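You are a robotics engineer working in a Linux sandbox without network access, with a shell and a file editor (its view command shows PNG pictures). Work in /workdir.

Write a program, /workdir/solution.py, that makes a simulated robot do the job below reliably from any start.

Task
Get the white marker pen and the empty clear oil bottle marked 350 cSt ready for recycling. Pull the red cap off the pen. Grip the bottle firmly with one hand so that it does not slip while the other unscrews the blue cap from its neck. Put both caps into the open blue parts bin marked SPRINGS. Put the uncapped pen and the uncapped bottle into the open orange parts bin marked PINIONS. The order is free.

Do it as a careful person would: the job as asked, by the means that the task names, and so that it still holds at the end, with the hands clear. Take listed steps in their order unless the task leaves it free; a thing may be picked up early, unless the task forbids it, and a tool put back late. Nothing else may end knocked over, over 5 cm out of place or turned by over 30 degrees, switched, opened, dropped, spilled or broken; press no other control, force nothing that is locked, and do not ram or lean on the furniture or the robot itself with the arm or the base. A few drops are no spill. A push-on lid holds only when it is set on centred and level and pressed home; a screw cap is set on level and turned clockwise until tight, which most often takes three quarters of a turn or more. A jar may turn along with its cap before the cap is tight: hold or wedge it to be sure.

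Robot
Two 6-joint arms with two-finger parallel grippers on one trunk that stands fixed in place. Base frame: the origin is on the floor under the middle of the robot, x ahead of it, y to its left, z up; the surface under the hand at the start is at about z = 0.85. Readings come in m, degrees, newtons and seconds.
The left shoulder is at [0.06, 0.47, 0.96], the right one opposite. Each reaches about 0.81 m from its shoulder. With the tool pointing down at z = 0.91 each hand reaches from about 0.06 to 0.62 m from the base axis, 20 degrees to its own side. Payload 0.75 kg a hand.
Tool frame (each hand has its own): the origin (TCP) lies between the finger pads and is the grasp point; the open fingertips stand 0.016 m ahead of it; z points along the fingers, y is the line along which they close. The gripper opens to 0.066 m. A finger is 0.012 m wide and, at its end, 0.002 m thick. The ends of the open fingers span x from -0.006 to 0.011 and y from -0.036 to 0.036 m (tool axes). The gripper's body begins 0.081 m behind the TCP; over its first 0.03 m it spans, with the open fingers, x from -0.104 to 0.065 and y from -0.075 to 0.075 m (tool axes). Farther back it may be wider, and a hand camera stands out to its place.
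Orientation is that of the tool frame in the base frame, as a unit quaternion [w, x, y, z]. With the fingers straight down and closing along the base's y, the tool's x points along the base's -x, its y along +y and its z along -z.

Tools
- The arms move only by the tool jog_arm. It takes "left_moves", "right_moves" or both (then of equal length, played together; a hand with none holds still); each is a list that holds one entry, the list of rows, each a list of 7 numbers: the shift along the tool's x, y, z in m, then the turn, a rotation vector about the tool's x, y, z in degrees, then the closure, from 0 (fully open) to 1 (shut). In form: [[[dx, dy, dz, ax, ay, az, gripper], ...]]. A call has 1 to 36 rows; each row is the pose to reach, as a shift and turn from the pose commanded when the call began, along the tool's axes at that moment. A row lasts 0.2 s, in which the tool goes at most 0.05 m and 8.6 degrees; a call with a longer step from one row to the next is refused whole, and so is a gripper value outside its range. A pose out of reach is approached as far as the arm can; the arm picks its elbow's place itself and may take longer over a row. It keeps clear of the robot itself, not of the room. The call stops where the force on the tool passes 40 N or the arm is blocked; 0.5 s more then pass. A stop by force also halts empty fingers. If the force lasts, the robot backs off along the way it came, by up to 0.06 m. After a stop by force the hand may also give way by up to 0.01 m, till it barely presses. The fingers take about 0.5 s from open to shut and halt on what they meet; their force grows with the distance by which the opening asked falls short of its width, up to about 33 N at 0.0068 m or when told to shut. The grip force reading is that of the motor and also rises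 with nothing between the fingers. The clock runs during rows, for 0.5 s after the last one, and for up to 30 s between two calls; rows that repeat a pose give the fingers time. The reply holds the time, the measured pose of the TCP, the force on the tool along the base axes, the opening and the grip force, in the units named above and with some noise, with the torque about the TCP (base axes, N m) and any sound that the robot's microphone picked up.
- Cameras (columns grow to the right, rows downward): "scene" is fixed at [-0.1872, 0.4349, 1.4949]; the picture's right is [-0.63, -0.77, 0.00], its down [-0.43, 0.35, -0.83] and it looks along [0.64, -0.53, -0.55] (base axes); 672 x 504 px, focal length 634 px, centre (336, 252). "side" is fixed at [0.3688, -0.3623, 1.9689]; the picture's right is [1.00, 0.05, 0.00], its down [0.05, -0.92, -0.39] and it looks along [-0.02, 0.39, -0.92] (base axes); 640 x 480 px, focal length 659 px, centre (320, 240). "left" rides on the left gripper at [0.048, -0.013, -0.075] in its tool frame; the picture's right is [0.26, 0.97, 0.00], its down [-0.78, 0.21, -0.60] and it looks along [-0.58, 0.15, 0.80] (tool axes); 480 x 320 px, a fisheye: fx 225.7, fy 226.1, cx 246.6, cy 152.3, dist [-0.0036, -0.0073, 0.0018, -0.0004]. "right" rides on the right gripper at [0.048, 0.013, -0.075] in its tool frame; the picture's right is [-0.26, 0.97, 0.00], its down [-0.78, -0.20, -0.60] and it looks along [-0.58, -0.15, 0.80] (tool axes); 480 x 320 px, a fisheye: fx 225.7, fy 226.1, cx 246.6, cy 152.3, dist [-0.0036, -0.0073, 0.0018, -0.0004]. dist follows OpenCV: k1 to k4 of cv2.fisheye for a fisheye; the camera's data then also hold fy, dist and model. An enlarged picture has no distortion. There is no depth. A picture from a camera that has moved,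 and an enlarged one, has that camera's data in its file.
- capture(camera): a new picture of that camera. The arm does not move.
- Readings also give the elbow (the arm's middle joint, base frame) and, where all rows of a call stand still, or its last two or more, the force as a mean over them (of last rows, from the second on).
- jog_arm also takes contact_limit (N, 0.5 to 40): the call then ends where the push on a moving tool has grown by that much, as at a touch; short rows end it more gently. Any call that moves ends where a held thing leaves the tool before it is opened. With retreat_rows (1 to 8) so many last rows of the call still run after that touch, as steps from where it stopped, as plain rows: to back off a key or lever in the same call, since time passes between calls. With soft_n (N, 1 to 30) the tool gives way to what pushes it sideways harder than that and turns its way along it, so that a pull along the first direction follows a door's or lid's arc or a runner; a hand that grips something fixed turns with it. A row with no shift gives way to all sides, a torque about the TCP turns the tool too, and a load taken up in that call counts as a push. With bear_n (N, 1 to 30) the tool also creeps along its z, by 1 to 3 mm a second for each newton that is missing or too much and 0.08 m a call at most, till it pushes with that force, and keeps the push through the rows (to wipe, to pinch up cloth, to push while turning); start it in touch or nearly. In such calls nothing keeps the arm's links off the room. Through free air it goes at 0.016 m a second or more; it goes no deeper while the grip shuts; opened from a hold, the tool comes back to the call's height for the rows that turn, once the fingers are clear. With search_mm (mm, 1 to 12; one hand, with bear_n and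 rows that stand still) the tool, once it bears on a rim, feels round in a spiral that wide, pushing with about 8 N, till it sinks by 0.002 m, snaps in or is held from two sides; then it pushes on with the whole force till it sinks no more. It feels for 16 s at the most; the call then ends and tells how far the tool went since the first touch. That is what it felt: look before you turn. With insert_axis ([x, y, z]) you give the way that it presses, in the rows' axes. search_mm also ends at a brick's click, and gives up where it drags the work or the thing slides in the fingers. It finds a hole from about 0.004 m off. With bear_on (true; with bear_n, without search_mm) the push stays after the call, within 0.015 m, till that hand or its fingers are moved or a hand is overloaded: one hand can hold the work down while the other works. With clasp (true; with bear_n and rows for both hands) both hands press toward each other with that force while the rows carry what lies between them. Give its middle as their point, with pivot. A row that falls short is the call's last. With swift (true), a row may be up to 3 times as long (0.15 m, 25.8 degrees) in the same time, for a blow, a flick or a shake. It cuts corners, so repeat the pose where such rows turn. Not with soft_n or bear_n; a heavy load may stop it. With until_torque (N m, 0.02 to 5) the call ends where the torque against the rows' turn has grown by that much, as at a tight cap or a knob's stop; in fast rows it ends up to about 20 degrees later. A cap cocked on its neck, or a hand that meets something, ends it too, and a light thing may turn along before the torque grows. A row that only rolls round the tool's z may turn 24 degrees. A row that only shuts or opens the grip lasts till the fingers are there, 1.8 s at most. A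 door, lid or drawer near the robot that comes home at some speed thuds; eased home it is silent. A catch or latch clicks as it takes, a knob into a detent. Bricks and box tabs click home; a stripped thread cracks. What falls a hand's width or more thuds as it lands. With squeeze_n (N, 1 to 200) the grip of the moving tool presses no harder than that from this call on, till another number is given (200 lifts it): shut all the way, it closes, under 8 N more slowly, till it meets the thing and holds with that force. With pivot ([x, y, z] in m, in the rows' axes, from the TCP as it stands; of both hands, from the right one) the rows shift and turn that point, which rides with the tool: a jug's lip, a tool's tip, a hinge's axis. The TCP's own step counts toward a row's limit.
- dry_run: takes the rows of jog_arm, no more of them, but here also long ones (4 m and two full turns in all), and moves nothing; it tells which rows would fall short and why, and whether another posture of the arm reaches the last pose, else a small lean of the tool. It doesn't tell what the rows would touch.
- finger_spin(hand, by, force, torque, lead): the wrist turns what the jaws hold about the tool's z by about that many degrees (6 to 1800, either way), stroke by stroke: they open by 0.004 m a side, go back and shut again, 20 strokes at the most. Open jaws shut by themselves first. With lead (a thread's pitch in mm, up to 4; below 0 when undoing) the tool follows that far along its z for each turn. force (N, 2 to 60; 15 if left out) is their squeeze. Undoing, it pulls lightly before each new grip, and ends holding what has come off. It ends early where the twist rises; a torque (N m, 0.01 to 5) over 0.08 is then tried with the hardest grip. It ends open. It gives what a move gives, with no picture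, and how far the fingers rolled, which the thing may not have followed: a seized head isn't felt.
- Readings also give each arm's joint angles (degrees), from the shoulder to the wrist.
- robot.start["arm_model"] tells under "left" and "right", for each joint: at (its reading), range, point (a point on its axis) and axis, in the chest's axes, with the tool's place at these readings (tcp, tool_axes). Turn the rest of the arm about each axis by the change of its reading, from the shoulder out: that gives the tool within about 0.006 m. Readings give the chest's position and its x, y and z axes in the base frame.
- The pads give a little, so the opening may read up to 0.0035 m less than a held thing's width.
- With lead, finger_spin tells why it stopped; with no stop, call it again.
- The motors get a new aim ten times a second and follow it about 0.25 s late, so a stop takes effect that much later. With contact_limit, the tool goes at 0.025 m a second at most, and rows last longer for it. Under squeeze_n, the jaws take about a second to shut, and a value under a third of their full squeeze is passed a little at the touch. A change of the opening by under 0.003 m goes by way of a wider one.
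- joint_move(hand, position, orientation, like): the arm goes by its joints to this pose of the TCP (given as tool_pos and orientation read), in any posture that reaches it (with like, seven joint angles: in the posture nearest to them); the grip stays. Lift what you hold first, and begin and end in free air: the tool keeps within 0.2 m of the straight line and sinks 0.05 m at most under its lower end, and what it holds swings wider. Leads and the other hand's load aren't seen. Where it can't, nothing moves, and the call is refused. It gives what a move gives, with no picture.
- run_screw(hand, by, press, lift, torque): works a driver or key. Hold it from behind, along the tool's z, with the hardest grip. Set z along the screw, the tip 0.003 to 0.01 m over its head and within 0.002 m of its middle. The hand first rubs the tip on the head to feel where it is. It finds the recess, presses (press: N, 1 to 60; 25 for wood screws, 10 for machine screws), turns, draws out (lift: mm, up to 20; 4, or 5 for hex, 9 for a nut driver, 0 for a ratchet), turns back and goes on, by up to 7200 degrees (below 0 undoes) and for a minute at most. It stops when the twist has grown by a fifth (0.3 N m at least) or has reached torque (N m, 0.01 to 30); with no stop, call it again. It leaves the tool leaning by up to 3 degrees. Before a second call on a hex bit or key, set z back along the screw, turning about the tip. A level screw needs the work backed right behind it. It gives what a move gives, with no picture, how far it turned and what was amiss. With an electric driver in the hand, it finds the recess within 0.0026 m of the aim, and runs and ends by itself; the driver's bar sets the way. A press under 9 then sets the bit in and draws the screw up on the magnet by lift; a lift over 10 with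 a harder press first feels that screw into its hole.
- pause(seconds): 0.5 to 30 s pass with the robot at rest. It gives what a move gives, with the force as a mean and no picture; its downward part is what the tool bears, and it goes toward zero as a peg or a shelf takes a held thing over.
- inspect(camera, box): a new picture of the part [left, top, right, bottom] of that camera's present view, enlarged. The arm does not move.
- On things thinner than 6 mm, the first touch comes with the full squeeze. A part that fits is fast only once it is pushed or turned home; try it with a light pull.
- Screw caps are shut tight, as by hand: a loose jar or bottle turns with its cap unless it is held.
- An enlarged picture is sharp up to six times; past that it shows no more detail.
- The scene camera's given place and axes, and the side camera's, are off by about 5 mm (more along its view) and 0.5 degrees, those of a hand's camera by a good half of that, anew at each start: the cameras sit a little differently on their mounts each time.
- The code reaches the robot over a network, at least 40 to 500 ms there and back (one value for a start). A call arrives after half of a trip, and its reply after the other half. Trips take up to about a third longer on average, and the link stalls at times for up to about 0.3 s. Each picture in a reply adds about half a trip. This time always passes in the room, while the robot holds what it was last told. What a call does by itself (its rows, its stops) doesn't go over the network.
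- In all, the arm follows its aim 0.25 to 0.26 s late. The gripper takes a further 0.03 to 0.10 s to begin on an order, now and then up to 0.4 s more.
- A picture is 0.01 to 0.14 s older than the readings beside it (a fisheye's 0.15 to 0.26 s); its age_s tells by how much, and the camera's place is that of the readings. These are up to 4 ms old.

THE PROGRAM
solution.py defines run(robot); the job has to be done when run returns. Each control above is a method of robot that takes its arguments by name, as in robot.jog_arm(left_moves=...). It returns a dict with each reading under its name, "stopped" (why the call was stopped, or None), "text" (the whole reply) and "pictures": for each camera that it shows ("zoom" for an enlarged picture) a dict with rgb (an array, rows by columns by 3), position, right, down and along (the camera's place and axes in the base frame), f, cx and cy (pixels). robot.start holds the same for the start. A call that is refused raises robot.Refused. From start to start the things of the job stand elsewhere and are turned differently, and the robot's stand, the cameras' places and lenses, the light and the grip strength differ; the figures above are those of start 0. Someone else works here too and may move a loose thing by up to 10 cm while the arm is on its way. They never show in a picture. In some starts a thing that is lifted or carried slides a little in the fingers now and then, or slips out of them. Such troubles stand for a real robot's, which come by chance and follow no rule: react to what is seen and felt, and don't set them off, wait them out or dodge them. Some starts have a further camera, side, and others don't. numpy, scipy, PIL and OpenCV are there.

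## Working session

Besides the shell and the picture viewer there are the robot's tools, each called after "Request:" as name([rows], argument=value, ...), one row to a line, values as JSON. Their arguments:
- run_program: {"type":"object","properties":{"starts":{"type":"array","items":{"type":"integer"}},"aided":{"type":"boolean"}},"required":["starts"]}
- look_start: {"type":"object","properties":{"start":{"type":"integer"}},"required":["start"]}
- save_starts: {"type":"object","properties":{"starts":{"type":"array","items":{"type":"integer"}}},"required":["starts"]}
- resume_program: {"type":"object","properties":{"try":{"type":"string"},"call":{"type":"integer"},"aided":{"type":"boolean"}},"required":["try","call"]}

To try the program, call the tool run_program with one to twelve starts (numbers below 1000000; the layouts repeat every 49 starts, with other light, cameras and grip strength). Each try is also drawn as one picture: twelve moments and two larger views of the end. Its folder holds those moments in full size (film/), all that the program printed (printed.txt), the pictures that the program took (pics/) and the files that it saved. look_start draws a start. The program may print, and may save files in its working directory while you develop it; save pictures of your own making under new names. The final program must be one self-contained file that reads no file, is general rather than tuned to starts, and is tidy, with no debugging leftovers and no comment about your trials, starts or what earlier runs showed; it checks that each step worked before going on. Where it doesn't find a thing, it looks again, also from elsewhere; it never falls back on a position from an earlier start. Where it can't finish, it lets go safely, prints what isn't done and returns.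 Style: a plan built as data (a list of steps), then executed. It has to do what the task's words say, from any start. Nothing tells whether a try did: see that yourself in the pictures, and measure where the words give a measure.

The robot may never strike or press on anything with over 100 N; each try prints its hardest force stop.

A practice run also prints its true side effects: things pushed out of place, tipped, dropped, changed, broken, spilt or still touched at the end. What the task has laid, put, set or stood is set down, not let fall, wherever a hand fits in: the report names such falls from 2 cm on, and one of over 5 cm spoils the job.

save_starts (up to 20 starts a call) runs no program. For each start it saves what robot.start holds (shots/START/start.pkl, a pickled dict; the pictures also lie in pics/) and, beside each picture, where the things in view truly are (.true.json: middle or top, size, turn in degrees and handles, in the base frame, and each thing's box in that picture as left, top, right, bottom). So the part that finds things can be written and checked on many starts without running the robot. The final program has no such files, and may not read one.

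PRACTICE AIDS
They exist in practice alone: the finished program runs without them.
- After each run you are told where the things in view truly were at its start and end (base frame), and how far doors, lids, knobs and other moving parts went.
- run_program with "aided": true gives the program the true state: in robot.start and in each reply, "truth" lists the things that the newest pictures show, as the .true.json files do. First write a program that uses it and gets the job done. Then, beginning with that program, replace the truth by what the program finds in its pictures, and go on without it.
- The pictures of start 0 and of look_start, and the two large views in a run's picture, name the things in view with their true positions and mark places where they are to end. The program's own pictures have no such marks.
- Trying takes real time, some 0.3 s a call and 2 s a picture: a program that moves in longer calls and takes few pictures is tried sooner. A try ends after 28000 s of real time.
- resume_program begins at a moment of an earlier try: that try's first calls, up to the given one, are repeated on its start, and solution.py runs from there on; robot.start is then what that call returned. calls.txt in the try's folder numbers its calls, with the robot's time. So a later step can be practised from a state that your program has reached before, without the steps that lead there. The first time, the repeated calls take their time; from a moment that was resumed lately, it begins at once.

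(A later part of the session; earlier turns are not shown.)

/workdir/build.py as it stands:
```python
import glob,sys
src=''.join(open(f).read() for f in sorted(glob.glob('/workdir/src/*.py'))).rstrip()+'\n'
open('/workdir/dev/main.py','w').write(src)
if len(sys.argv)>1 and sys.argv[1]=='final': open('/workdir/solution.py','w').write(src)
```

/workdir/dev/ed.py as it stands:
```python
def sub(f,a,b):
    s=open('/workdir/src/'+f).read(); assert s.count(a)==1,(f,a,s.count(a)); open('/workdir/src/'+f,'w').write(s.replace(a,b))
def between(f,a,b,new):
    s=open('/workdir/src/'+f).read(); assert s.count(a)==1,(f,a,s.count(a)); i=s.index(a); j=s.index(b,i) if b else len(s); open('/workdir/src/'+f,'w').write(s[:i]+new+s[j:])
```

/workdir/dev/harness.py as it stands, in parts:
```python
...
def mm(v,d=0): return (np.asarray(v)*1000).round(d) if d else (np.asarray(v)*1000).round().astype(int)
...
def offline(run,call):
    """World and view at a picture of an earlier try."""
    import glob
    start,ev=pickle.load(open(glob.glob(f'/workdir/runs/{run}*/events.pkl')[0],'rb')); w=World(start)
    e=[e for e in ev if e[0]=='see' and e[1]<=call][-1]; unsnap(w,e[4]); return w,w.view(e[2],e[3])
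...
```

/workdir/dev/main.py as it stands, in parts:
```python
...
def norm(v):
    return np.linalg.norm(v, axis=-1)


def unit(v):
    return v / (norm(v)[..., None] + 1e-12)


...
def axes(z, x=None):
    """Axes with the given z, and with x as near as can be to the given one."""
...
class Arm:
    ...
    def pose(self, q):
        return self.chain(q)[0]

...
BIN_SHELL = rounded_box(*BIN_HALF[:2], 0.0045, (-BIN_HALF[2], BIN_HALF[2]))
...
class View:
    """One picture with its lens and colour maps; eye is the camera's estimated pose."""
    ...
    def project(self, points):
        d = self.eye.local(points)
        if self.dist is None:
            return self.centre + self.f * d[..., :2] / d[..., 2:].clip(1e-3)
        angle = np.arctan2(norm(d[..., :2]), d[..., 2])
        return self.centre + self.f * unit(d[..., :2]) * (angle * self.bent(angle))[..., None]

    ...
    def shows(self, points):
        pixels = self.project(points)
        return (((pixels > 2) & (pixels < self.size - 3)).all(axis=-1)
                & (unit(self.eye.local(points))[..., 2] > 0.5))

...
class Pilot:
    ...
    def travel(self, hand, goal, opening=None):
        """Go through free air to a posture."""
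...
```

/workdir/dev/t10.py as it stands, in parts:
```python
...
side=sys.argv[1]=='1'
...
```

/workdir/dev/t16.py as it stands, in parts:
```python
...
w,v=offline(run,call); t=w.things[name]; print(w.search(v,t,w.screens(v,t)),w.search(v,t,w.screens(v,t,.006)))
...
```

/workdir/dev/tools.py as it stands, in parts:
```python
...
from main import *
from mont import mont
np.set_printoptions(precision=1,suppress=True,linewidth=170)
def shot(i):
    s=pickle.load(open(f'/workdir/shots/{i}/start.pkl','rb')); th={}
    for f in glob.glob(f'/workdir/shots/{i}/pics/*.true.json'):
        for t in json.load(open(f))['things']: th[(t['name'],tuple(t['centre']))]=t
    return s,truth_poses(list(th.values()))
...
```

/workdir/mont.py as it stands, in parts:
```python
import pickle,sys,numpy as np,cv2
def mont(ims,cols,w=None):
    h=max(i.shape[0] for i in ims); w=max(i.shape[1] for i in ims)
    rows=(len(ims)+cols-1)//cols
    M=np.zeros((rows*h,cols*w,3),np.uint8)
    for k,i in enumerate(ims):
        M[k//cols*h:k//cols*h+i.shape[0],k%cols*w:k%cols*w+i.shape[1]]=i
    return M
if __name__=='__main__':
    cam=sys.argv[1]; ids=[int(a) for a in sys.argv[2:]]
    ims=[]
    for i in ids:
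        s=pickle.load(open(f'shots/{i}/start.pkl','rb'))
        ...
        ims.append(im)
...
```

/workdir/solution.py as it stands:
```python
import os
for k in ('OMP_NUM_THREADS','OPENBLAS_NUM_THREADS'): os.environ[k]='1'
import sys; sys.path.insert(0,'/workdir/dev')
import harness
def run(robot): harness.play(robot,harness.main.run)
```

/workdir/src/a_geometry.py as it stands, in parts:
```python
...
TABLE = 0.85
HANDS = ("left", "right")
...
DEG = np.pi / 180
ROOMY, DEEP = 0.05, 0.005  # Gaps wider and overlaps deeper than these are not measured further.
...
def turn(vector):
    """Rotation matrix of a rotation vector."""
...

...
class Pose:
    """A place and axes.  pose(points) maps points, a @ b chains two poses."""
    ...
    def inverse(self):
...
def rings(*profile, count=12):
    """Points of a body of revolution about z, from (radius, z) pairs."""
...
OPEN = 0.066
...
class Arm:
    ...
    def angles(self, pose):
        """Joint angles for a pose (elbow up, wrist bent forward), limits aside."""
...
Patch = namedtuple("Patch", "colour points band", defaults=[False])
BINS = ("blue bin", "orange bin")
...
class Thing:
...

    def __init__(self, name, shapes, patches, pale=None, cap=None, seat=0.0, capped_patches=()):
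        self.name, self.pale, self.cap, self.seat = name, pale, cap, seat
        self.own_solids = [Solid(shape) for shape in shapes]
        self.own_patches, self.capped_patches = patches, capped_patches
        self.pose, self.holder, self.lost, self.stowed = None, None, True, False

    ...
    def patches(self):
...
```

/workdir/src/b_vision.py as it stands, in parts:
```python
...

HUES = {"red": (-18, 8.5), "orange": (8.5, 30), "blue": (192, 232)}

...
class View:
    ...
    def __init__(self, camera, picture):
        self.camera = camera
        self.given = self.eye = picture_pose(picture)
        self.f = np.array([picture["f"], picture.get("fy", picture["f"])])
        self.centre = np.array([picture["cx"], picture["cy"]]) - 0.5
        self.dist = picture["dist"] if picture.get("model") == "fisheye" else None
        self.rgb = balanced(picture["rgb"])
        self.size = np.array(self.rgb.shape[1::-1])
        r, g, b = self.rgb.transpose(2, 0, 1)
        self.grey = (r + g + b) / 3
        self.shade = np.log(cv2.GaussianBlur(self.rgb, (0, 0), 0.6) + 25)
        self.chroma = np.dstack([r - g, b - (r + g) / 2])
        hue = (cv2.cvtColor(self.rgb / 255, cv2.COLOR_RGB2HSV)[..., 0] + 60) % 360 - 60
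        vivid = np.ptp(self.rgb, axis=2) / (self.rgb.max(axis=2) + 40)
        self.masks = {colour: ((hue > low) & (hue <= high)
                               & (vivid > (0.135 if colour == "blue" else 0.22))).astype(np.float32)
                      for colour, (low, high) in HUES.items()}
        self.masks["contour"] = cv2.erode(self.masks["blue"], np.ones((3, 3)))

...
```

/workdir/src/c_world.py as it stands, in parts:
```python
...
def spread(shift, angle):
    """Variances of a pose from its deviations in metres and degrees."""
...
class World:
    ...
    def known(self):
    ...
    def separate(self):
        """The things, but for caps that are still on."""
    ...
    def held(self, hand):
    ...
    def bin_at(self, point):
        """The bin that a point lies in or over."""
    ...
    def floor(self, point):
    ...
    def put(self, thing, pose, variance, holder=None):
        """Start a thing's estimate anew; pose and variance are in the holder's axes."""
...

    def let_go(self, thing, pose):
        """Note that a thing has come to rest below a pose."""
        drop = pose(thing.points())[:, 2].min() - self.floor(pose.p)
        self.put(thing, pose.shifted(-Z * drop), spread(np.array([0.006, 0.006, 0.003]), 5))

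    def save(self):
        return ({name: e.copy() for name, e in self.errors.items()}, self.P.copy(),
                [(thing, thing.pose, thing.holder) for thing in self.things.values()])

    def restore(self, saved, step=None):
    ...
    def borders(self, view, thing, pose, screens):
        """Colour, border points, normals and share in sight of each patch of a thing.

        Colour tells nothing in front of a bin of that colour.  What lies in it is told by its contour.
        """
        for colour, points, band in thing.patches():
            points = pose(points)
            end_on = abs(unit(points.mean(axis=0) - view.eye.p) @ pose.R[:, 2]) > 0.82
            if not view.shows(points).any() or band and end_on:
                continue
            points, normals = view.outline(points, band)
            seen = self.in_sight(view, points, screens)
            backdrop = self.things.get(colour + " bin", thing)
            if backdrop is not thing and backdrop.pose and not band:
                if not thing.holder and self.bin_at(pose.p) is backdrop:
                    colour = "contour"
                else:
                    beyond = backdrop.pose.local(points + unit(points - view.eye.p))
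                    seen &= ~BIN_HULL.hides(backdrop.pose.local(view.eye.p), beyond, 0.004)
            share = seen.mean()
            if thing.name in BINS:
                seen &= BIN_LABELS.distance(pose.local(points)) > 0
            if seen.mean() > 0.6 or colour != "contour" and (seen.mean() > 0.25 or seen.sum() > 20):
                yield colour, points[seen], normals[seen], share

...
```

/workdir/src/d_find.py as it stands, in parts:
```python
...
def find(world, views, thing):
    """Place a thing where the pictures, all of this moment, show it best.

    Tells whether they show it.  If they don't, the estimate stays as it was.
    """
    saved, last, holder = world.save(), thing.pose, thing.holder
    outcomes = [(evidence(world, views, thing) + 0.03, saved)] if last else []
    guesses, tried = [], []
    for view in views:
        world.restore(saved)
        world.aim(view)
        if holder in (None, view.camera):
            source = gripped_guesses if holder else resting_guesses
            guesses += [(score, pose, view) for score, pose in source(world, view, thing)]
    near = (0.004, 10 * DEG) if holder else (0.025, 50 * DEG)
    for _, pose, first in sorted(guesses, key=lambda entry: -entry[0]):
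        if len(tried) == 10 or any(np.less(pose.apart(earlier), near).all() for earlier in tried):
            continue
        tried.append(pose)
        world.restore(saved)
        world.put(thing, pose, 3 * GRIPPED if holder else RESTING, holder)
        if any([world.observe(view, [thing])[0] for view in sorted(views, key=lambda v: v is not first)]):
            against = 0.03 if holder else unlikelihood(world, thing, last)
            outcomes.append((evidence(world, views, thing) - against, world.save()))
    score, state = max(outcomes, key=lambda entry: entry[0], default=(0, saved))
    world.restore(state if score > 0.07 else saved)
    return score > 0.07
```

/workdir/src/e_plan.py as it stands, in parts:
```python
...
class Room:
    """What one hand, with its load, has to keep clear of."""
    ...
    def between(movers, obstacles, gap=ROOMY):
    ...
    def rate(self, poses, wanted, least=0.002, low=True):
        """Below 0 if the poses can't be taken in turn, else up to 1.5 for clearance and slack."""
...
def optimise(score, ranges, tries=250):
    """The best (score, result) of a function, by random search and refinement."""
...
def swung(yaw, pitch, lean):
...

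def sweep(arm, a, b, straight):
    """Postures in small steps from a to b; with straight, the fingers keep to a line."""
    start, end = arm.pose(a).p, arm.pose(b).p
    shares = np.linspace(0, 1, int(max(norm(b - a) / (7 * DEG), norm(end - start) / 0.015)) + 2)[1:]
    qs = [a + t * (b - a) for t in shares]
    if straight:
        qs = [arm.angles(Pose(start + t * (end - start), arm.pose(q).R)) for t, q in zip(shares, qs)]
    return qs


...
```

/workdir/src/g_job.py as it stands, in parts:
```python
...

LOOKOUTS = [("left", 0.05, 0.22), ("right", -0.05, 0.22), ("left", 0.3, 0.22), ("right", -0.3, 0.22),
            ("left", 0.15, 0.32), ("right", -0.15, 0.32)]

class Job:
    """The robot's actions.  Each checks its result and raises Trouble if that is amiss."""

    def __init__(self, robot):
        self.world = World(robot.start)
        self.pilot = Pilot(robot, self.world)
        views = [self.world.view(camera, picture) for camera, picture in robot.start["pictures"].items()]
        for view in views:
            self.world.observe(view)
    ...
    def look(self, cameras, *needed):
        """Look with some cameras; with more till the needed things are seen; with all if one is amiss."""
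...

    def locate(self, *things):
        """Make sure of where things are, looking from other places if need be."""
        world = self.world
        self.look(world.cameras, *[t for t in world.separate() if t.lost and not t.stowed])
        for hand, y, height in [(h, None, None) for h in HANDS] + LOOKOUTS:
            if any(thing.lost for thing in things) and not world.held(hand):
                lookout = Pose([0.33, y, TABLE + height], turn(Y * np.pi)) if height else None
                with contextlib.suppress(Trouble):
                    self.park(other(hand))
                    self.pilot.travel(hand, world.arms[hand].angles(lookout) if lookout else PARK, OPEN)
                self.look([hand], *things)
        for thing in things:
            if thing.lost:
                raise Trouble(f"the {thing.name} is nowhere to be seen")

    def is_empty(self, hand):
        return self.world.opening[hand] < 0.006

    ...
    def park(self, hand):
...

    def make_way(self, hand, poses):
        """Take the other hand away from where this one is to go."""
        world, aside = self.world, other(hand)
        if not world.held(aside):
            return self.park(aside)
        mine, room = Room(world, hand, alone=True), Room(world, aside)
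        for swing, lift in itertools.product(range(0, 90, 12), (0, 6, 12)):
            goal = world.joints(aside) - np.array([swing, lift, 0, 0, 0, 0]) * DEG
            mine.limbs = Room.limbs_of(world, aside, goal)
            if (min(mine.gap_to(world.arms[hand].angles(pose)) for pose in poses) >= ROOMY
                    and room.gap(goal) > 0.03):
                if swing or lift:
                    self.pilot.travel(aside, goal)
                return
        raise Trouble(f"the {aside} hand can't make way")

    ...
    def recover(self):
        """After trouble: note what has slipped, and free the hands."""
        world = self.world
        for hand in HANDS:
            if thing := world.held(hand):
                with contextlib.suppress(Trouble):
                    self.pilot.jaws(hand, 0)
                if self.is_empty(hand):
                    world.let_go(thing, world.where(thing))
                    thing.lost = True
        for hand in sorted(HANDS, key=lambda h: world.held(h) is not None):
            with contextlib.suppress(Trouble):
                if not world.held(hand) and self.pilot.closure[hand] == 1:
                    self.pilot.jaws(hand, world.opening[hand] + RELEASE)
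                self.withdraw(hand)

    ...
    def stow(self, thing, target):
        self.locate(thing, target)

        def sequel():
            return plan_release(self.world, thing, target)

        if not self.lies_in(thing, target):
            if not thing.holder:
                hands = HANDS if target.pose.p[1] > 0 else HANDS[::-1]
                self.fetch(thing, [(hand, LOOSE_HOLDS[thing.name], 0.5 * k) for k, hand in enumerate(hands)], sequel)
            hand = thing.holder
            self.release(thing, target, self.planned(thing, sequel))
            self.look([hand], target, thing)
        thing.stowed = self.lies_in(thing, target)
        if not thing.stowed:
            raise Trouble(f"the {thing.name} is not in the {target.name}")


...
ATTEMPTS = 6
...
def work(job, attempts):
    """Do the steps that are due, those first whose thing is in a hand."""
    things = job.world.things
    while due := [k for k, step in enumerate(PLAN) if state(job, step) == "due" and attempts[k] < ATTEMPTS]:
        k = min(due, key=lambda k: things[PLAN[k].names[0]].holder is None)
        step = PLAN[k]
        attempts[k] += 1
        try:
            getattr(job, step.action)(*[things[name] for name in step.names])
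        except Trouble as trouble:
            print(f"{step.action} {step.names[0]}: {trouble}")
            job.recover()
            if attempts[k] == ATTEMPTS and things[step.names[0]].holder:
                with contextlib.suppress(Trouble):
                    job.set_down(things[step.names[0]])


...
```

View /tmp/m.png

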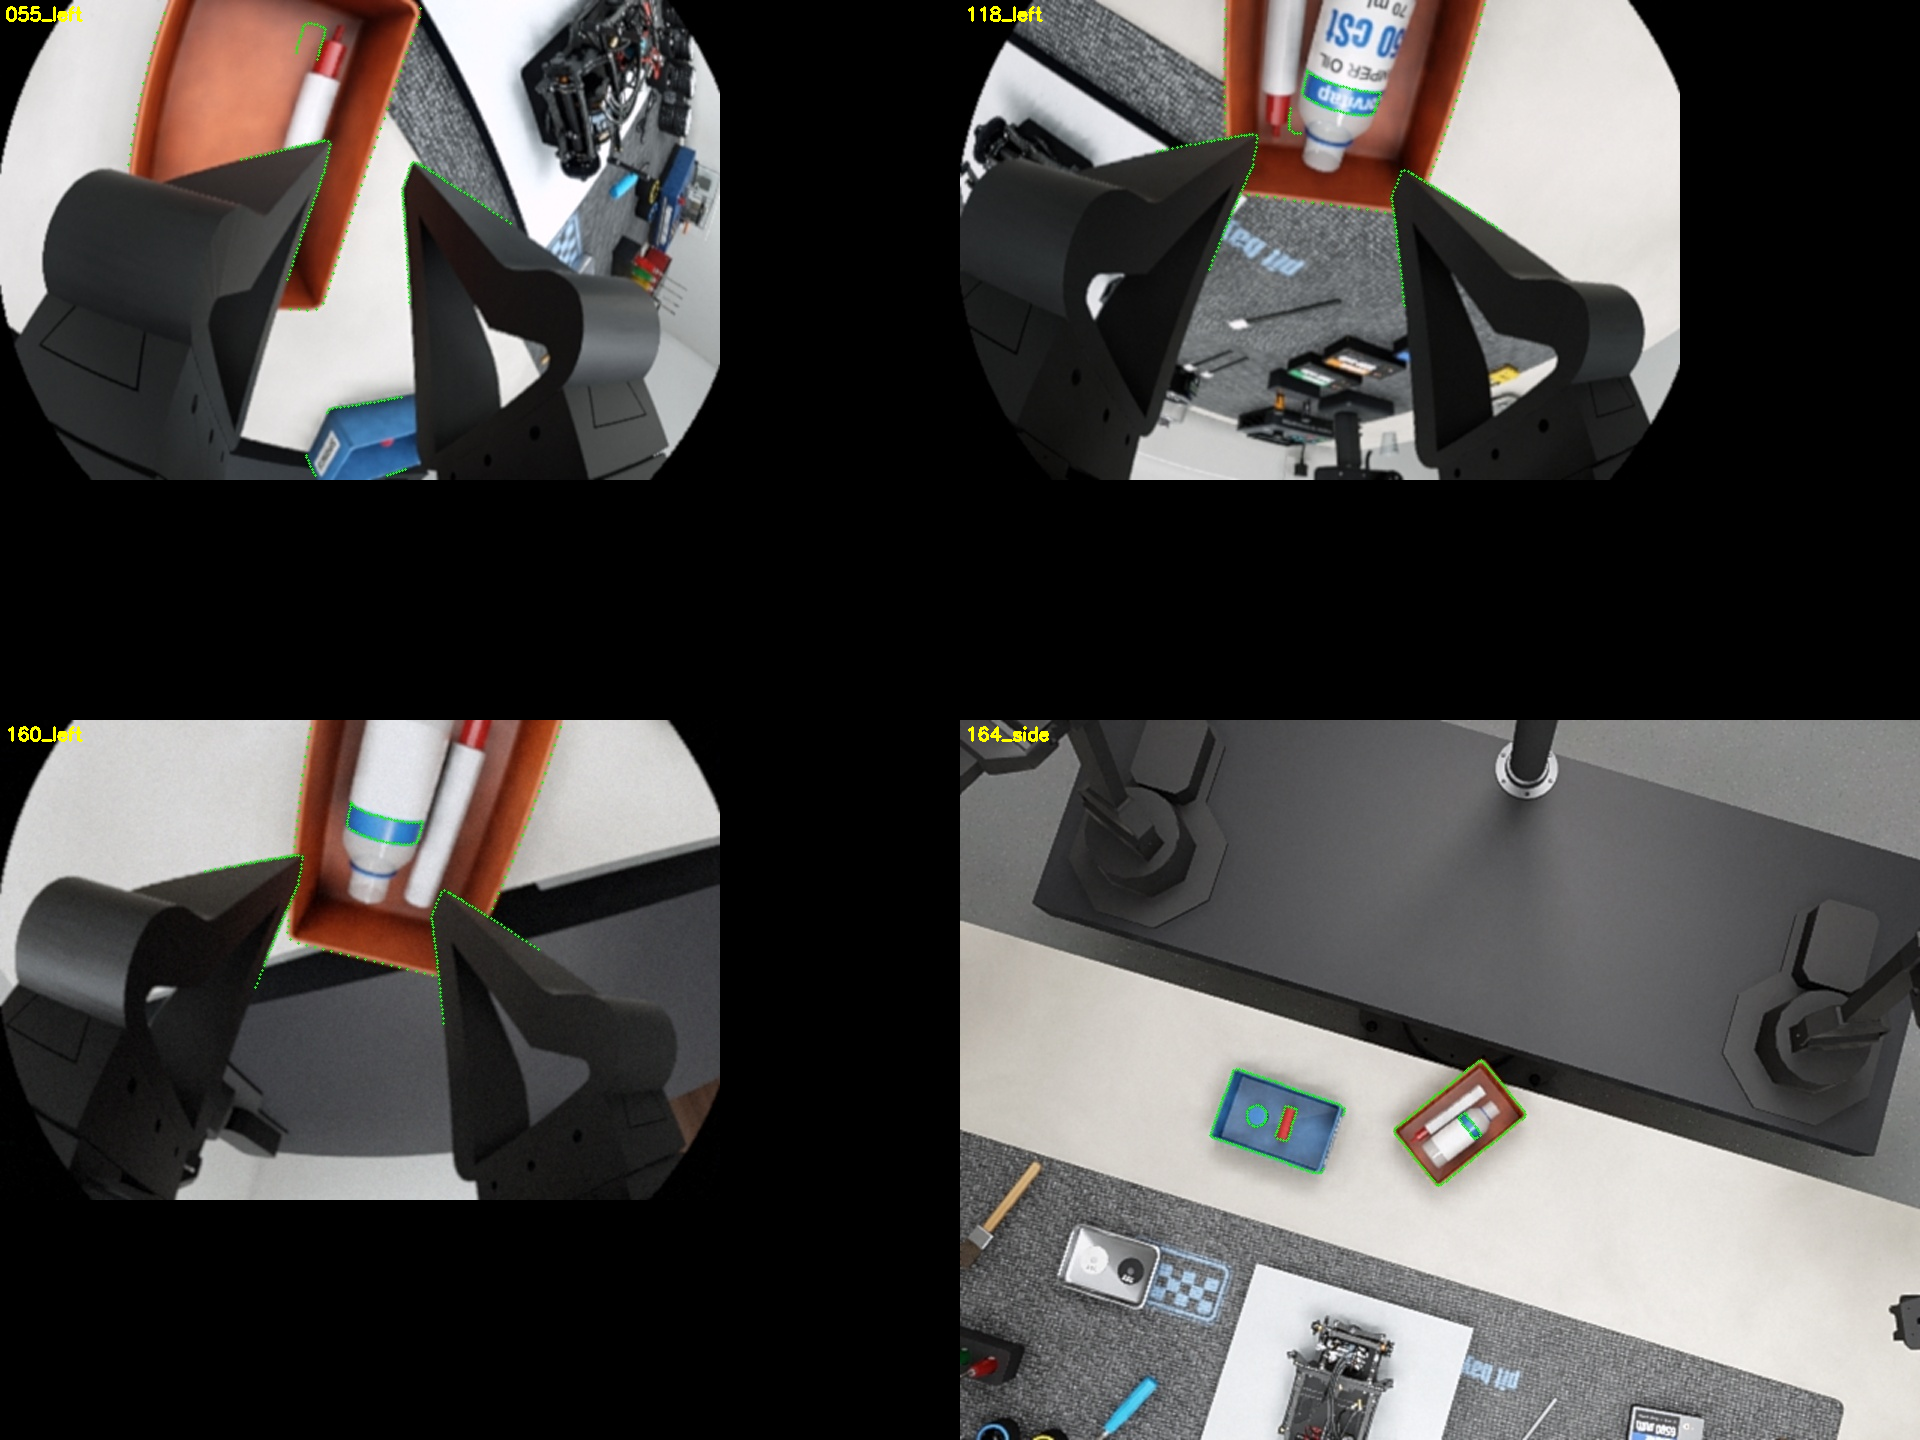

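```bash
cd /workdir/dev && export OMP_NUM_THREADS=1 && cat t16.py t19.py tools.py && cat > t20.py <<'E'
from harness import *
from mont import mont
ims=[]
for spec in sys.argv[1:]:
    run,call=spec.split(':'); w,v=offline(run,int(call)); b=w.things['orange bin']
    px=v.project(b.pose(BIN_SHELL)); lo=np.maximum(px.min(0)-10,0).astype(int); hi=np.minimum(px.max(0)+10,v.size).astype(int)
    rgb=v.rgb.clip(0,255).astype(np.uint8); vivid=np.ptp(v.rgb,axis=2)/(v.rgb.max(axis=2)+40)
    m=np.dstack([v.masks['red'],v.masks['orange'],v.masks.get('white',(vivid<.12)&(v.grey>110))]).astype(np.uint8)*255
    for im in (rgb,m):
        c=im[lo[1]:hi[1],lo[0]:hi[0],::-1]; s=360/max(c.shape[:2]); ims.append(cv2.resize(c,None,fx=s,fy=s,interpolation=cv2.INTER_NEAREST))
cv2.imwrite('/tmp/m.png',mont(ims,4))
E
sed -i 's/^from mont/import sys; sys.path.insert(0,"\/workdir")\nfrom mont/' t20.py; python3 t20.py 021_start13:55 021_start13:118 021_start19:160 021_start19:164 021_start19:163 021_start13:120
```

```text
from harness import *
from tools import *
run,call,name=sys.argv[1],int(sys.argv[2]),sys.argv[3]
w,v=offline(run,call); t=w.things[name]; print(w.search(v,t,w.screens(v,t)),w.search(v,t,w.screens(v,t,.006)))
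c=v.project(w.where(t).p); r=int(sys.argv[4]) if len(sys.argv)>4 else 40; k=max(1,240//r)
def crop(im,k): 
    im=cv2.copyMakeBorder(im,r*k,r*k,r*k,r*k,cv2.BORDER_CONSTANT); x,y=(c*k).astype(int); return im[y:y+2*r*k,x:x+2*r*k]
m=np.dstack([v.masks['blue'],v.masks['orange'],v.masks['red']])*255
cv2.imwrite('/tmp/m.png',np.hstack([crop(overlay(w,v,k),k),crop(cv2.resize(m.astype(np.uint8),None,fx=k,fy=k,interpolation=0),k)]))
from harness import *
import harness
U=main.unlikelihood
def u(w,t,l):
    r=U(w,t,l); print('    ',mm(t.pose.p),t.pose.R[:,2].round(1),f'ev {evidence(w,views,t):.2f} against {r:.2f}'); return r
if os.environ.get('V'): main.unlikelihood=u
for spec in sys.argv[1:]:
    run,call,name,*st=spec.split(':'); w,views=survey(run,int(call)); t=w.things[name]; t.stowed|=bool(st); w.doubt(.01); t0=time.time(); e0=evidence(w,views,t) if t.pose else 0
    r=find(w,views,t); print(spec,len(views),r,mm(t.pose.p),t.pose.R[:,2].round(1),f'ev {e0:.2f} -> {evidence(w,views,t):.2f} {time.time()-t0:.0f}s')
import sys,pickle,json,glob,time
sys.path.insert(0,'/workdir/dev'); sys.path.insert(0,'/workdir')
from main import *
from mont import mont
np.set_printoptions(precision=1,suppress=True,linewidth=170)
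def shot(i):
    s=pickle.load(open(f'/workdir/shots/{i}/start.pkl','rb')); th={}
    for f in glob.glob(f'/workdir/shots/{i}/pics/*.true.json'):
        for t in json.load(open(f))['things']: th[(t['name'],tuple(t['centre']))]=t
    return s,truth_poses(list(th.values()))
def truth_poses(T):
    o={}; bins=sorted([t for t in T if t['name']=='parts bin'],key=lambda t:t['centre'][1]); g={t['name']:t for t in T}
    for n,t in zip(('blue bin','orange bin'),bins): o[n]=Pose(t['centre'],turn(Z*t['yaw']*DEG))
    if 'marker pen' in g and 'marker cap' in g:
        a=np.array(g['marker cap']['centre'])-g['marker pen']['centre']; a[2]=0
        o['pen']=Pose(np.array(g['marker pen']['centre'])+Z*.0005,axes(a))
    if 'damper oil bottle' in g: o['bottle']=Pose(g['damper oil bottle']['centre'])
    return o
def overlay(w,v,k=2,things=None):
    im=cv2.resize(v.rgb[:,:,::-1].clip(0,255).astype(np.uint8),None,fx=k,fy=k,interpolation=cv2.INTER_CUBIC)
    B=[b for t in (things or w.known()) for b in w.borders(v,t,w.where(t),w.screens(v,t))]
    if v.camera in HANDS: B+=list(w.finger_borders(v))
    for c,p,n,s in B:
        for a in v.project(p): cv2.circle(im,tuple(((a+.5)*k-.5).round().astype(int)),1 if k>1.4 else 0,(0,255,0),-1)
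    return im
```

View /tmp/m.png

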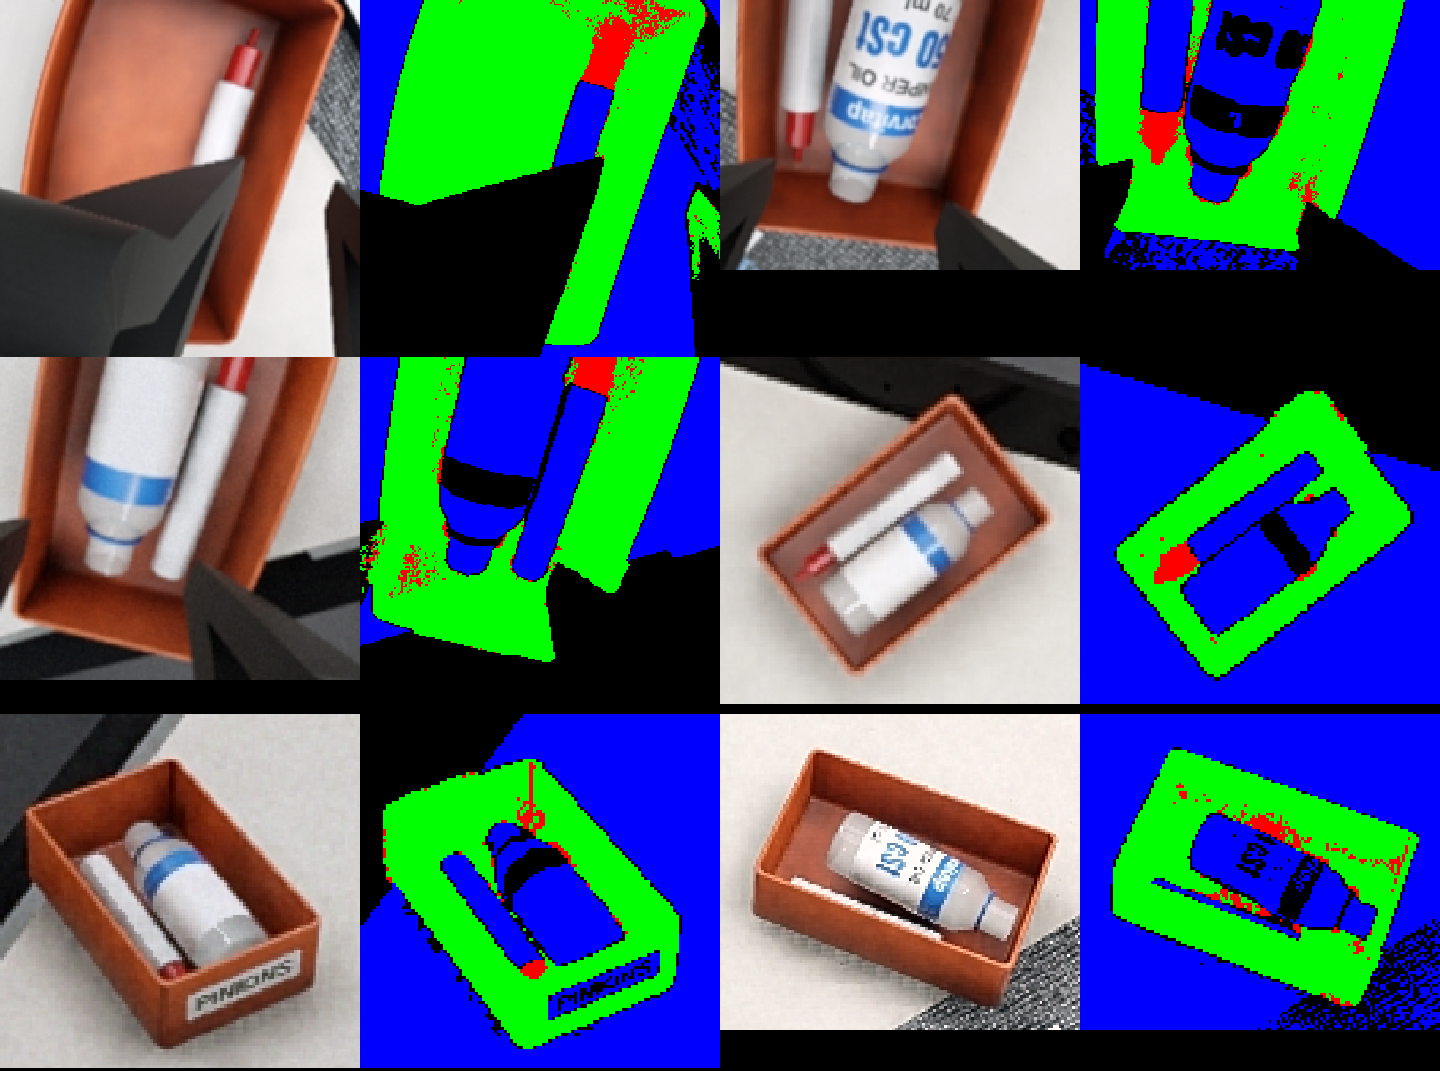

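```bash
cd /workdir/dev && export OMP_NUM_THREADS=1 && cp -r ../src /tmp/src_021 && cat > t21.py <<'E'
from harness import *
for spec in sys.argv[1:]:
    run,call=spec.split(':'); w,v=offline(run,int(call)); b=w.things['orange bin']
    hue=(cv2.cvtColor(v.rgb/255,cv2.COLOR_RGB2HSV)[...,0]+60)%360-60; vivid=np.ptp(v.rgb,axis=2)/(v.rgb.max(axis=2)+40)
    m=np.zeros(hue.shape,np.uint8); cv2.fillConvexPoly(m,cv2.convexHull(v.project(b.pose(BIN_SHELL)).astype(np.int32)),1)
    print(spec,np.histogram(hue[(m>0)&(vivid>.22)],np.arange(-10,22,2))[0])
print(np.arange(-10,22,2))
E
python3 t21.py 021_start13:55 021_start13:118 021_start19:160 021_start19:164 021_start19:163 021_start13:120
cat > t22.py <<'E'
from tools import *
for i in range(0,49,3):
    s,T=shot(i); o=f'{i}'
    for c,p in s['pictures'].items():
        v=View(c,p); q=T['pen'](Z*.053)
        if not v.shows(q): continue
        x,y=v.project(q).round().astype(int); r=16
        hue=((cv2.cvtColor(v.rgb/255,cv2.COLOR_RGB2HSV)[...,0]+60)%360-60)[max(0,y-r):y+r,max(0,x-r):x+r]; vivid=(np.ptp(v.rgb,axis=2)/(v.rgb.max(axis=2)+40))[max(0,y-r):y+r,max(0,x-r):x+r]
        h=hue[(vivid>.22)&(abs(hue)<12)]
        if len(h)>10: o+=f' {c}{np.percentile(h,[5,50,95]).round(0)}'
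    print(o)
E
python3 t22.py
```

```text
021_start13:55 [   0    0    2   98  108  160   91  120  431 1632 3172 4999 5300 2104    1]
021_start13:118 [   2    1    6   10  118  139   84   89  257 1864 4620 3239 1039  252    3]
021_start19:160 [   0    4    2   23   74  124  130   79  246  897 2839 4313 2518 1208  382]
021_start19:164 [  0   0   1   2  11  19  21  28  28 138 795 589 403 255  25]
021_start19:163 [   1    1    2    1    4   23   15   23   44   97  311  741 1176  719   66]
021_start13:120 [   2    3    1    2    3   18   12   41  144  493  935 1189 1149  720   90]
[-10  -8  -6  -4  -2   0   2   4   6   8  10  12  14  16  18  20]
0 scene[1. 2. 6.] side[-0.  2.  5.]
3 scene[0. 1. 5.] right[1. 3. 6.] left[0. 3. 6.] side[1. 2. 7.]
6 scene[-4.  2.  6.] side[-0.  2.  5.]
9 scene[1. 3. 7.] right[1. 2. 4.] left[1. 3. 8.] side[0. 2. 6.]
12 scene[0. 2. 5.] right[0. 2. 3.] side[1. 2. 6.]
15 scene[-0.  1.  3.] right[-0.  1.  3.] side[-1.  1.  5.]
18 scene[1. 1. 4.] right[1. 2. 6.] left[0. 2. 4.] side[1. 2. 4.]
21 scene[-0.  1.  4.] left[1. 3. 7.] side[1. 2. 5.]
24 scene[-2.  1.  4.] right[-0.  1.  3.] left[1. 2. 6.] side[0. 2. 4.]
27 scene[0. 2. 5.] right[1. 2. 5.] side[-1.  1.  4.]
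30 scene[-1.  2.  6.] right[0. 3. 7.] side[1. 3. 6.]
33 scene[-3.  1.  5.] right[2. 3. 6.] side[1. 2. 5.]
36 scene[-4. -1.  1.] right[-5. -1.  1.] side[-1.  0.  2.]
39 scene[-1.  2.  4.] right[-0.  1.  3.] side[0. 2. 5.]
42 scene[-3.  2.  6.] right[1. 2. 5.] left[2. 3. 8.] side[1. 2. 5.]
45 scene[-1.  1.  3.] right[-1.  1.  4.] side[0. 2. 6.]
48 scene[1. 2. 6.] right[1. 2. 5.] side[0. 2. 6.]
```

```bash
cd /workdir/dev && export OMP_NUM_THREADS=1 && python3 - <<'E'
from ed import *
sub('b_vision.py','"red": (-18, 8.5), "orange": (8.5, 30)','"red": (-18, 7), "orange": (7, 30)')
sub('b_vision.py','''        self.masks["contour"] =''','''        self.masks["white"] = ((vivid < 0.13) & (self.grey > 95)).astype(np.float32)
        self.masks["contour"] =''')
sub('c_world.py','''        Colour tells nothing in front of a bin of that colour.  What lies in it is told by its contour.
        """
        for colour, points, band in thing.patches():
''','''        Colour tells nothing in front of a bin of that colour.  What lies in it is told by its contour.
        White stands out from a bin, though not from the bench.
        """
        inside = None if thing.holder else self.bin_at(pose.p)
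        white = [Patch("white", rings(*thing.pale, count=32))] if thing.pale and inside else []
        for colour, points, band in white + thing.patches():
''')
sub('c_world.py','''                if not thing.holder and self.bin_at(pose.p) is backdrop:
''','''                if backdrop is inside:
''')
sub('d_find.py','''    guesses, tried = [], []
''','''    guesses, tried = [(2, last, None)] if last else [], []
''')
sub('e_plan.py','''def sweep(arm''','''def plan_look(world, hand, spot, distance):
    """Score and pose from which a hand's camera looks steeply down at a spot, past its fingers."""
    room = Room(world, hand, None if world.held(hand) else OPEN, alone=True)

    def score(yaw, pitch, lean):
        R = swung(yaw, pitch, lean) @ turn(X * np.pi)
        tool = Pose(spot - distance * R[:, 2], R @ turn(-X * 15 * DEG)) @ world.mounts[hand].inverse()
        rating = room.rate([tool, tool], ROOMY, 0.03, low=False)
        return rating - (rating > 0) * 6 * R[2, 2], tool

    return optimise(score, [(-np.pi, np.pi), (-40, 40), (-40, 40)], 150)


def sweep(arm''')
between('g_job.py','LOOKOUTS = [','class Job','''LOOKOUTS = [np.array([0.42, y, TABLE]) for y in (0.14, -0.14, 0.42, -0.42)]


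class Missing(Trouble):
    """A thing has been searched for everywhere in vain."""


''')
between('g_job.py','    def locate(self','    def is_empty','''    def peer(self, thing, spot, distance):
        """Look for a thing from above a spot, with a free hand if there is one."""
        world = self.world
        hands = HANDS if spot[1] > 0 else HANDS[::-1]
        for hand in [h for h in hands if not world.held(h)] or hands:
            score, pose = plan_look(world, hand, spot, distance)
            if score > 0:
                with contextlib.suppress(Trouble):
                    self.make_way(hand, [pose])
                    self.pilot.travel(hand, world.arms[hand].angles(pose), None if world.held(hand) else OPEN)
                    return self.look([hand], thing)

    def search(self, thing):
        """Look for a lost thing where it was last; unless it was stowed, then in the bins and all over the bench."""
        marks = [thing] if thing.stowed else dict.fromkeys([thing, *map(self.world.things.get, BINS)])
        spots = [(np.append(t.pose.p[:2], TABLE), 0.24) for t in marks if t.pose]
        for spot, distance in spots + [(spot, 0.36) for spot in LOOKOUTS if not thing.stowed]:
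            if thing.lost:
                self.peer(thing, spot, distance)

    def locate(self, *things):
        """Make sure of where things are, looking from other places if need be."""
        world = self.world
        self.look(world.cameras, *[t for t in world.separate() if t.lost and not t.stowed])
        if any(thing.lost for thing in things):
            self.clear_away()
            self.look(world.cameras, *things)
        for thing in things:
            self.search(thing)
            if thing.lost:
                raise Missing(f"the {thing.name} is nowhere to be seen")

    def review(self):
        """Take the hands away and look whether all that was stowed still lies in its bin."""
        self.clear_away()
        self.look(self.world.cameras, *self.world.separate())
        for thing in self.world.separate():
            if thing.stowed:
                self.search(thing)
        self.clear_away()

''')
sub('g_job.py','''    def make_way(self''','''    def clear_away(self):
        for hand in HANDS:
            with contextlib.suppress(Trouble):
                self.park(hand)

    def make_way(self''')
sub('g_job.py','''            self.look([hand], target, thing)
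''','''            self.look([hand], target, thing)
            self.search(thing)
''')
sub('g_job.py','''            job.recover()
            if attempts[k] == ATTEMPTS and''','''            job.recover()
            attempts[k] += 2 * isinstance(trouble, Missing)
            if attempts[k] >= ATTEMPTS and''')
sub('g_job.py','''        for hand in HANDS:
            with contextlib.suppress(Trouble):
                job.park(hand)
        job.look(job.world.cameras, *job.world.separate())
''','''        job.review()
''')
E
grep -n "capped_patches" ../src/*.py; sed -i 's/capped_patches=())/capped_patches=None)/' ../src/a_geometry.py; cd .. && python3 build.py && cd dev && V=1 python3 t19.py 021_start13:57:pen 021_start13:122:pen 021_start19:166:pen; sed -n 1,40p t10.py; cat summ.py
```

```text
../src/a_geometry.py:312:    pale is the profile of its white part.  capped_patches show while the cap is on.
../src/a_geometry.py:316:    def __init__(self, name, shapes, patches, pale=None, cap=None, seat=0.0, capped_patches=()):
../src/a_geometry.py:319:        self.own_patches, self.capped_patches = patches, capped_patches
../src/a_geometry.py:333:        return self.capped_patches if self.cap else self.own_patches
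     [453 108 864] [0.8 0.5 0. ] ev 0.51 against 0.00
     [453 107 862] [0.8 0.5 0. ] ev 0.51 against 0.00
     [521 153 862] [-0.8 -0.6 -0. ] ev 0.17 against 0.45
     [527 142 861] [-0.9 -0.4  0. ] ev 0.13 against 0.45
021_start13:57:pen 3 True [453 108 864] [0.8 0.5 0. ] ev 0.50 -> 0.50 1s
     [426 187 861] [-0.6 -0.8 -0. ] ev 0.02 against 0.45
     [368 157 861] [ 1.  -0.1 -0. ] ev 0.10 against 0.45
021_start13:122:pen 3 False [453 119 866] [ 0.8  0.6 -0.1] ev -0.00 -> -0.00 0s
     [301  36 864] [ 0.8 -0.6 -0.1] ev 0.36 against 0.00
     [365 -14 862] [-0.8  0.6  0. ] ev 0.15 against 0.45
     [346 -27 861] [-0.3  1.  -0. ] ev 0.09 against 0.45
     [308 -19 861] [ 0.5  0.8 -0. ] ev 0.05 against 0.45
     [374   6 862] [-1.   0.2 -0. ] ev 0.12 against 0.45
     [267 167 862] [ 0.2 -1.  -0. ] ev -0.14 against 0.45
021_start19:166:pen 4 True [301  36 864] [ 0.8 -0.6 -0.1] ev 0.19 -> 0.36 1s
from tools import *
import main
ev=main.evidence; LOG=[]
def evid(w,views,t):
    e=ev(w,views,t); LOG.append((e,w.where(t))); return e
main.evidence=evid
side=sys.argv[1]=='1'
for i in map(int,sys.argv[2:]):
    s,T=shot(i)
    if not side: del s['pictures']['side']
    w=World(s); views=[w.view(c,p) for c,p in s['pictures'].items()]; o=f'{i:2d}'; t0=time.time()
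    for v in views: w.observe(v)
    for n in ('orange bin','blue bin','bottle','pen'):
        LOG.clear(); t=w.things[n]; ok=find(w,views,t)
        if n not in T: o+=f' | {n} notruth {ok}'; continue
        def good(p): return norm(p.p-T[n].p)<.035 and (abs(p.R[:,0]@T[n].R[:,0])>.98 if n in BINS else p.R[:,2]@T[n].R[:,2]>.98)
        g=max([e for e,p in LOG if good(p)],default=-9); b=max([e for e,p in LOG if not good(p)],default=-9)
        o+=f' | {n[:3]} '+((f'{1000*norm(t.pose.p-T[n].p):3.0f}' if good(t.pose) else 'BAD') if ok else 'NO ')+f' {g:5.2f} {b:5.2f}'
    for v in views:
        w.aim(v)
        for t in w.known():
            sc=w.search(v,t,w.screens(v,t))
            if sc[2]>.5 and sc[1]<.55: o+=f' LOW {v.camera} {t.name} {sc[1]:.2f}'
    print(o,f'{time.time()-t0:.0f}s',flush=True)
import sys,re
for f in sys.argv[1:]:
    for l in open(f):
        m=re.findall(r'\| (\w+) +(\S+) +(\S+) +(\S+)',l)
        if len(m)<4 or 'LOW' in l or any(e in('BAD','NO') or float(g)-float(b)<.1 or float(g)<.22 for n,e,g,b in m): print(l.rstrip())
    print()
```

```bash
cd /workdir/dev && export OMP_NUM_THREADS=1 && python3 - <<'E'
from ed import *
sub('d_find.py','[(2, last, None)]','[(0, last, None)]')
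between('c_world.py','    def let_go(self','    def save','''    def let_go(self, thing, pose):
        """Note that a thing has come to rest below a pose: on end if it was steep enough, else on its side."""
        points, z = thing.points(), pose.R[:, 2]
        width, _, length = np.ptp(points, axis=0)
        R = axes(z * Z if length * norm(z[:2]) < width * abs(z[2]) else z * (X + Y))
        rest = Pose([*pose.p[:2], self.floor(pose.p) - (points @ R[2]).min()], R)
        self.put(thing, rest, spread(np.array([0.006, 0.006, 0.003]), 5))

''')
E
cd .. && python3 build.py && cd dev && cat > t23.py <<'E'
from harness import *
for run,call in (('021_start13',120),('021_start18',200),('021_start19',163),('020_start112',120)):
    w,v=offline(run,call)
    for t in w.known():
        if t.holder: t.holder=None; t.pose=Pose([.3,.5,.86])
    for spot,d in [(np.append(w.things[n].pose.p[:2],TABLE),.24) for n in BINS]+[(s,.36) for s in LOOKOUTS]+[(np.array([.62,0,TABLE]),.24),(np.array([.2,0,TABLE]),.24)]:
        o=f'{mm(spot)}'
        for h in HANDS:
            t0=time.time(); s,p=plan_look(w,h,spot,d); e=p@w.mounts[h]
            o+=f' {h} {s:.2f} tcp{mm(p.p)} steep{np.degrees(np.arccos(unit(e.p-spot)[2])):.0f} {time.time()-t0:.1f}s'
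        print(o)
    print()
E
python3 t23.py; (python3 t10.py 1 $(seq 0 48) > /tmp/f1.txt &  python3 t10.py 0 $(seq 0 48) > /tmp/f0.txt; wait); python3 summ.py /tmp/f1.txt /tmp/f0.txt
```

```text
[ 302 -185  850] left 7.35 tcp[ 283 -137  994] steep13 0.3s right 7.50 tcp[ 312 -202 1002] steep0 0.5s
[435 130 850] left 7.50 tcp[ 435  148 1002] steep0 0.4s right 7.33 tcp[410  82 993] steep13 0.3s
[420 140 850] left 7.50 tcp[ 420  161 1122] steep1 0.4s right 7.24 tcp[ 374   55 1105] steep17 0.2s
[ 420 -140  850] left 7.19 tcp[ 371  -50 1103] steep19 0.3s right 7.50 tcp[ 424 -160 1122] steep0 0.3s
[420 420 850] left 7.50 tcp[ 404  429 1122] steep0 0.4s right -3.38 tcp[ 356  527 1092] steep27 0.1s
[ 420 -420  850] left -3.38 tcp[ 403 -415 1122] steep0 0.1s right 7.50 tcp[ 405 -407 1122] steep0 0.4s
[620   0 850] left 7.22 tcp[572  42 989] steep18 0.4s right 7.21 tcp[571 -41 989] steep18 0.3s
[200   0 850] left 7.50 tcp[ 182    2 1002] steep0 0.4s right 7.50 tcp[ 216  -13 1002] steep0 0.5s

[ 305 -101  850] left 7.50 tcp[ 303  -79 1002] steep1 0.5s right 7.50 tcp[ 309 -119 1002] steep0 0.5s
[344  74 850] left 7.50 tcp[ 352   92 1002] steep0 0.4s right 7.50 tcp[ 337   56 1002] steep0 0.4s
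[420 140 850] left 7.50 tcp[ 413  158 1122] steep0 0.3s right 7.23 tcp[ 376   54 1105] steep17 0.2s
[ 420 -140  850] left 7.22 tcp[ 379  -52 1105] steep17 0.3s right 7.50 tcp[ 417 -158 1122] steep0 0.3s
[420 420 850] left 7.50 tcp[ 413  401 1122] steep0 0.3s right -3.38 tcp[ 307  518 1078] steep29 0.1s
[ 420 -420  850] left 5.37 tcp[ 363 -216 1022] steep48 0.2s right 7.50 tcp[ 406 -406 1122] steep1 0.4s
[620   0 850] left 7.16 tcp[561  31 988] steep19 0.3s right 7.15 tcp[563 -33 988] steep19 0.3s
[200   0 850] left 7.50 tcp[ 180   -2 1002] steep0 0.4s right 7.50 tcp[ 180   -2 1002] steep0 0.4s

[ 374 -176  850] left 7.28 tcp[ 357 -120  992] steep16 0.4s right 7.50 tcp[ 373 -160 1003] steep0 0.5s
[308  62 850] left 7.50 tcp[ 318   77 1002] steep0 0.5s right 7.50 tcp[ 307   46 1003] steep0 0.4s
[420 140 850] left 7.50 tcp[ 420  158 1122] steep0 0.3s right 7.23 tcp[ 376   53 1105] steep17 0.2s
[ 420 -140  850] left 7.23 tcp[ 368  -57 1105] steep17 0.3s right 7.50 tcp[ 415 -155 1123] steep0 0.3s
[420 420 850] left 7.50 tcp[ 420  438 1122] steep0 0.4s right 5.34 tcp[ 330  226 1021] steep48 0.2s
[ 420 -420  850] left 5.36 tcp[ 325 -231 1022] steep48 0.2s right 7.50 tcp[ 404 -428 1123] steep0 0.4s
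[620   0 850] left 6.99 tcp[544  13 982] steep23 0.3s right 6.99 tcp[545 -14 983] steep23 0.3s
[200   0 850] left 7.50 tcp[ 182    1 1002] steep0 0.4s right 7.50 tcp[ 200  -17 1003] steep0 0.4s

[ 390 -242  850] left 6.74 tcp[ 357 -163  978] steep28 0.3s right 7.50 tcp[ 382 -225 1002] steep0 0.5s
[380  94 850] left 7.50 tcp[ 393  110 1002] steep0 0.4s right 7.47 tcp[371  63 999] steep5 0.4s
[420 140 850] left 7.50 tcp[ 419  159 1122] steep0 0.3s right 7.23 tcp[ 371   56 1105] steep17 0.2s
[ 420 -140  850] left 7.23 tcp[ 380  -51 1105] steep17 0.3s right 7.50 tcp[ 411 -158 1122] steep0 0.3s
[420 420 850] left 7.50 tcp[ 416  438 1122] steep0 0.4s right 5.37 tcp[ 363  216 1022] steep48 0.1s
[ 420 -420  850] left -3.38 tcp[ 591 -497 1048] steep45 0.1s right 7.50 tcp[ 416 -402 1122] steep0 0.3s
[620   0 850] left 7.19 tcp[582  50 990] steep17 0.3s right 7.22 tcp[579 -48 989] steep17 0.3s
[200   0 850] left 7.50 tcp[ 182    3 1002] steep0 0.4s right 7.50 tcp[ 208  -18 1002] steep0 0.4s

13 | ora  10  0.45  0.40 | blu   6  0.45 -0.01 | bot   9  0.42 -0.19 | pen   9  0.56  0.32 7s
20 | ora  16  0.42  0.09 | blu  20  0.43  0.13 | bot  16  0.37  0.21 | pen  19  0.38  0.30 5s
24 | ora   5  0.45  0.17 | blu   7  0.46  0.03 | bot   5  0.33  0.03 | pen   7  0.49  0.42 6s
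48 | ora  11  0.46  0.39 | blu   4  0.46  0.04 | bot   4  0.40 -0.08 | pen   9  0.54  0.31 9s

21 | ora   9  0.45  0.45 | blu  12  0.44 -9.00 | bot   5  0.36  0.20 | pen  13  0.53  0.25 6s
24 | ora   4  0.42  0.17 | blu   8  0.44 -9.00 | bot   6  0.27  0.02 | pen  12  0.46  0.44 4s
32 | ora   5  0.44  0.36 | blu   2  0.44  0.03 | bot   5  0.38  0.12 | pen   6  0.49  0.29 5s
39 | ora  12  0.38  0.20 | blu   7  0.45  0.13 | bot   6  0.36 -0.00 | pen  14  0.45  0.36 4s
43 | ora  21  0.39  0.12 | blu  13  0.40  0.07 | bot  19  0.31  0.05 | pen  15  0.29  0.23 3s
48 | ora  13  0.44  0.41 | blu   6  0.45  0.07 | bot   5  0.36  0.10 | pen  12  0.49  0.27 4s
```

```bash
cd /workdir && python3 build.py final && wc solution.py && python3 -c "import solution" && ls dev/queue
```

```text
 1854 10363 87521 solution.py
```

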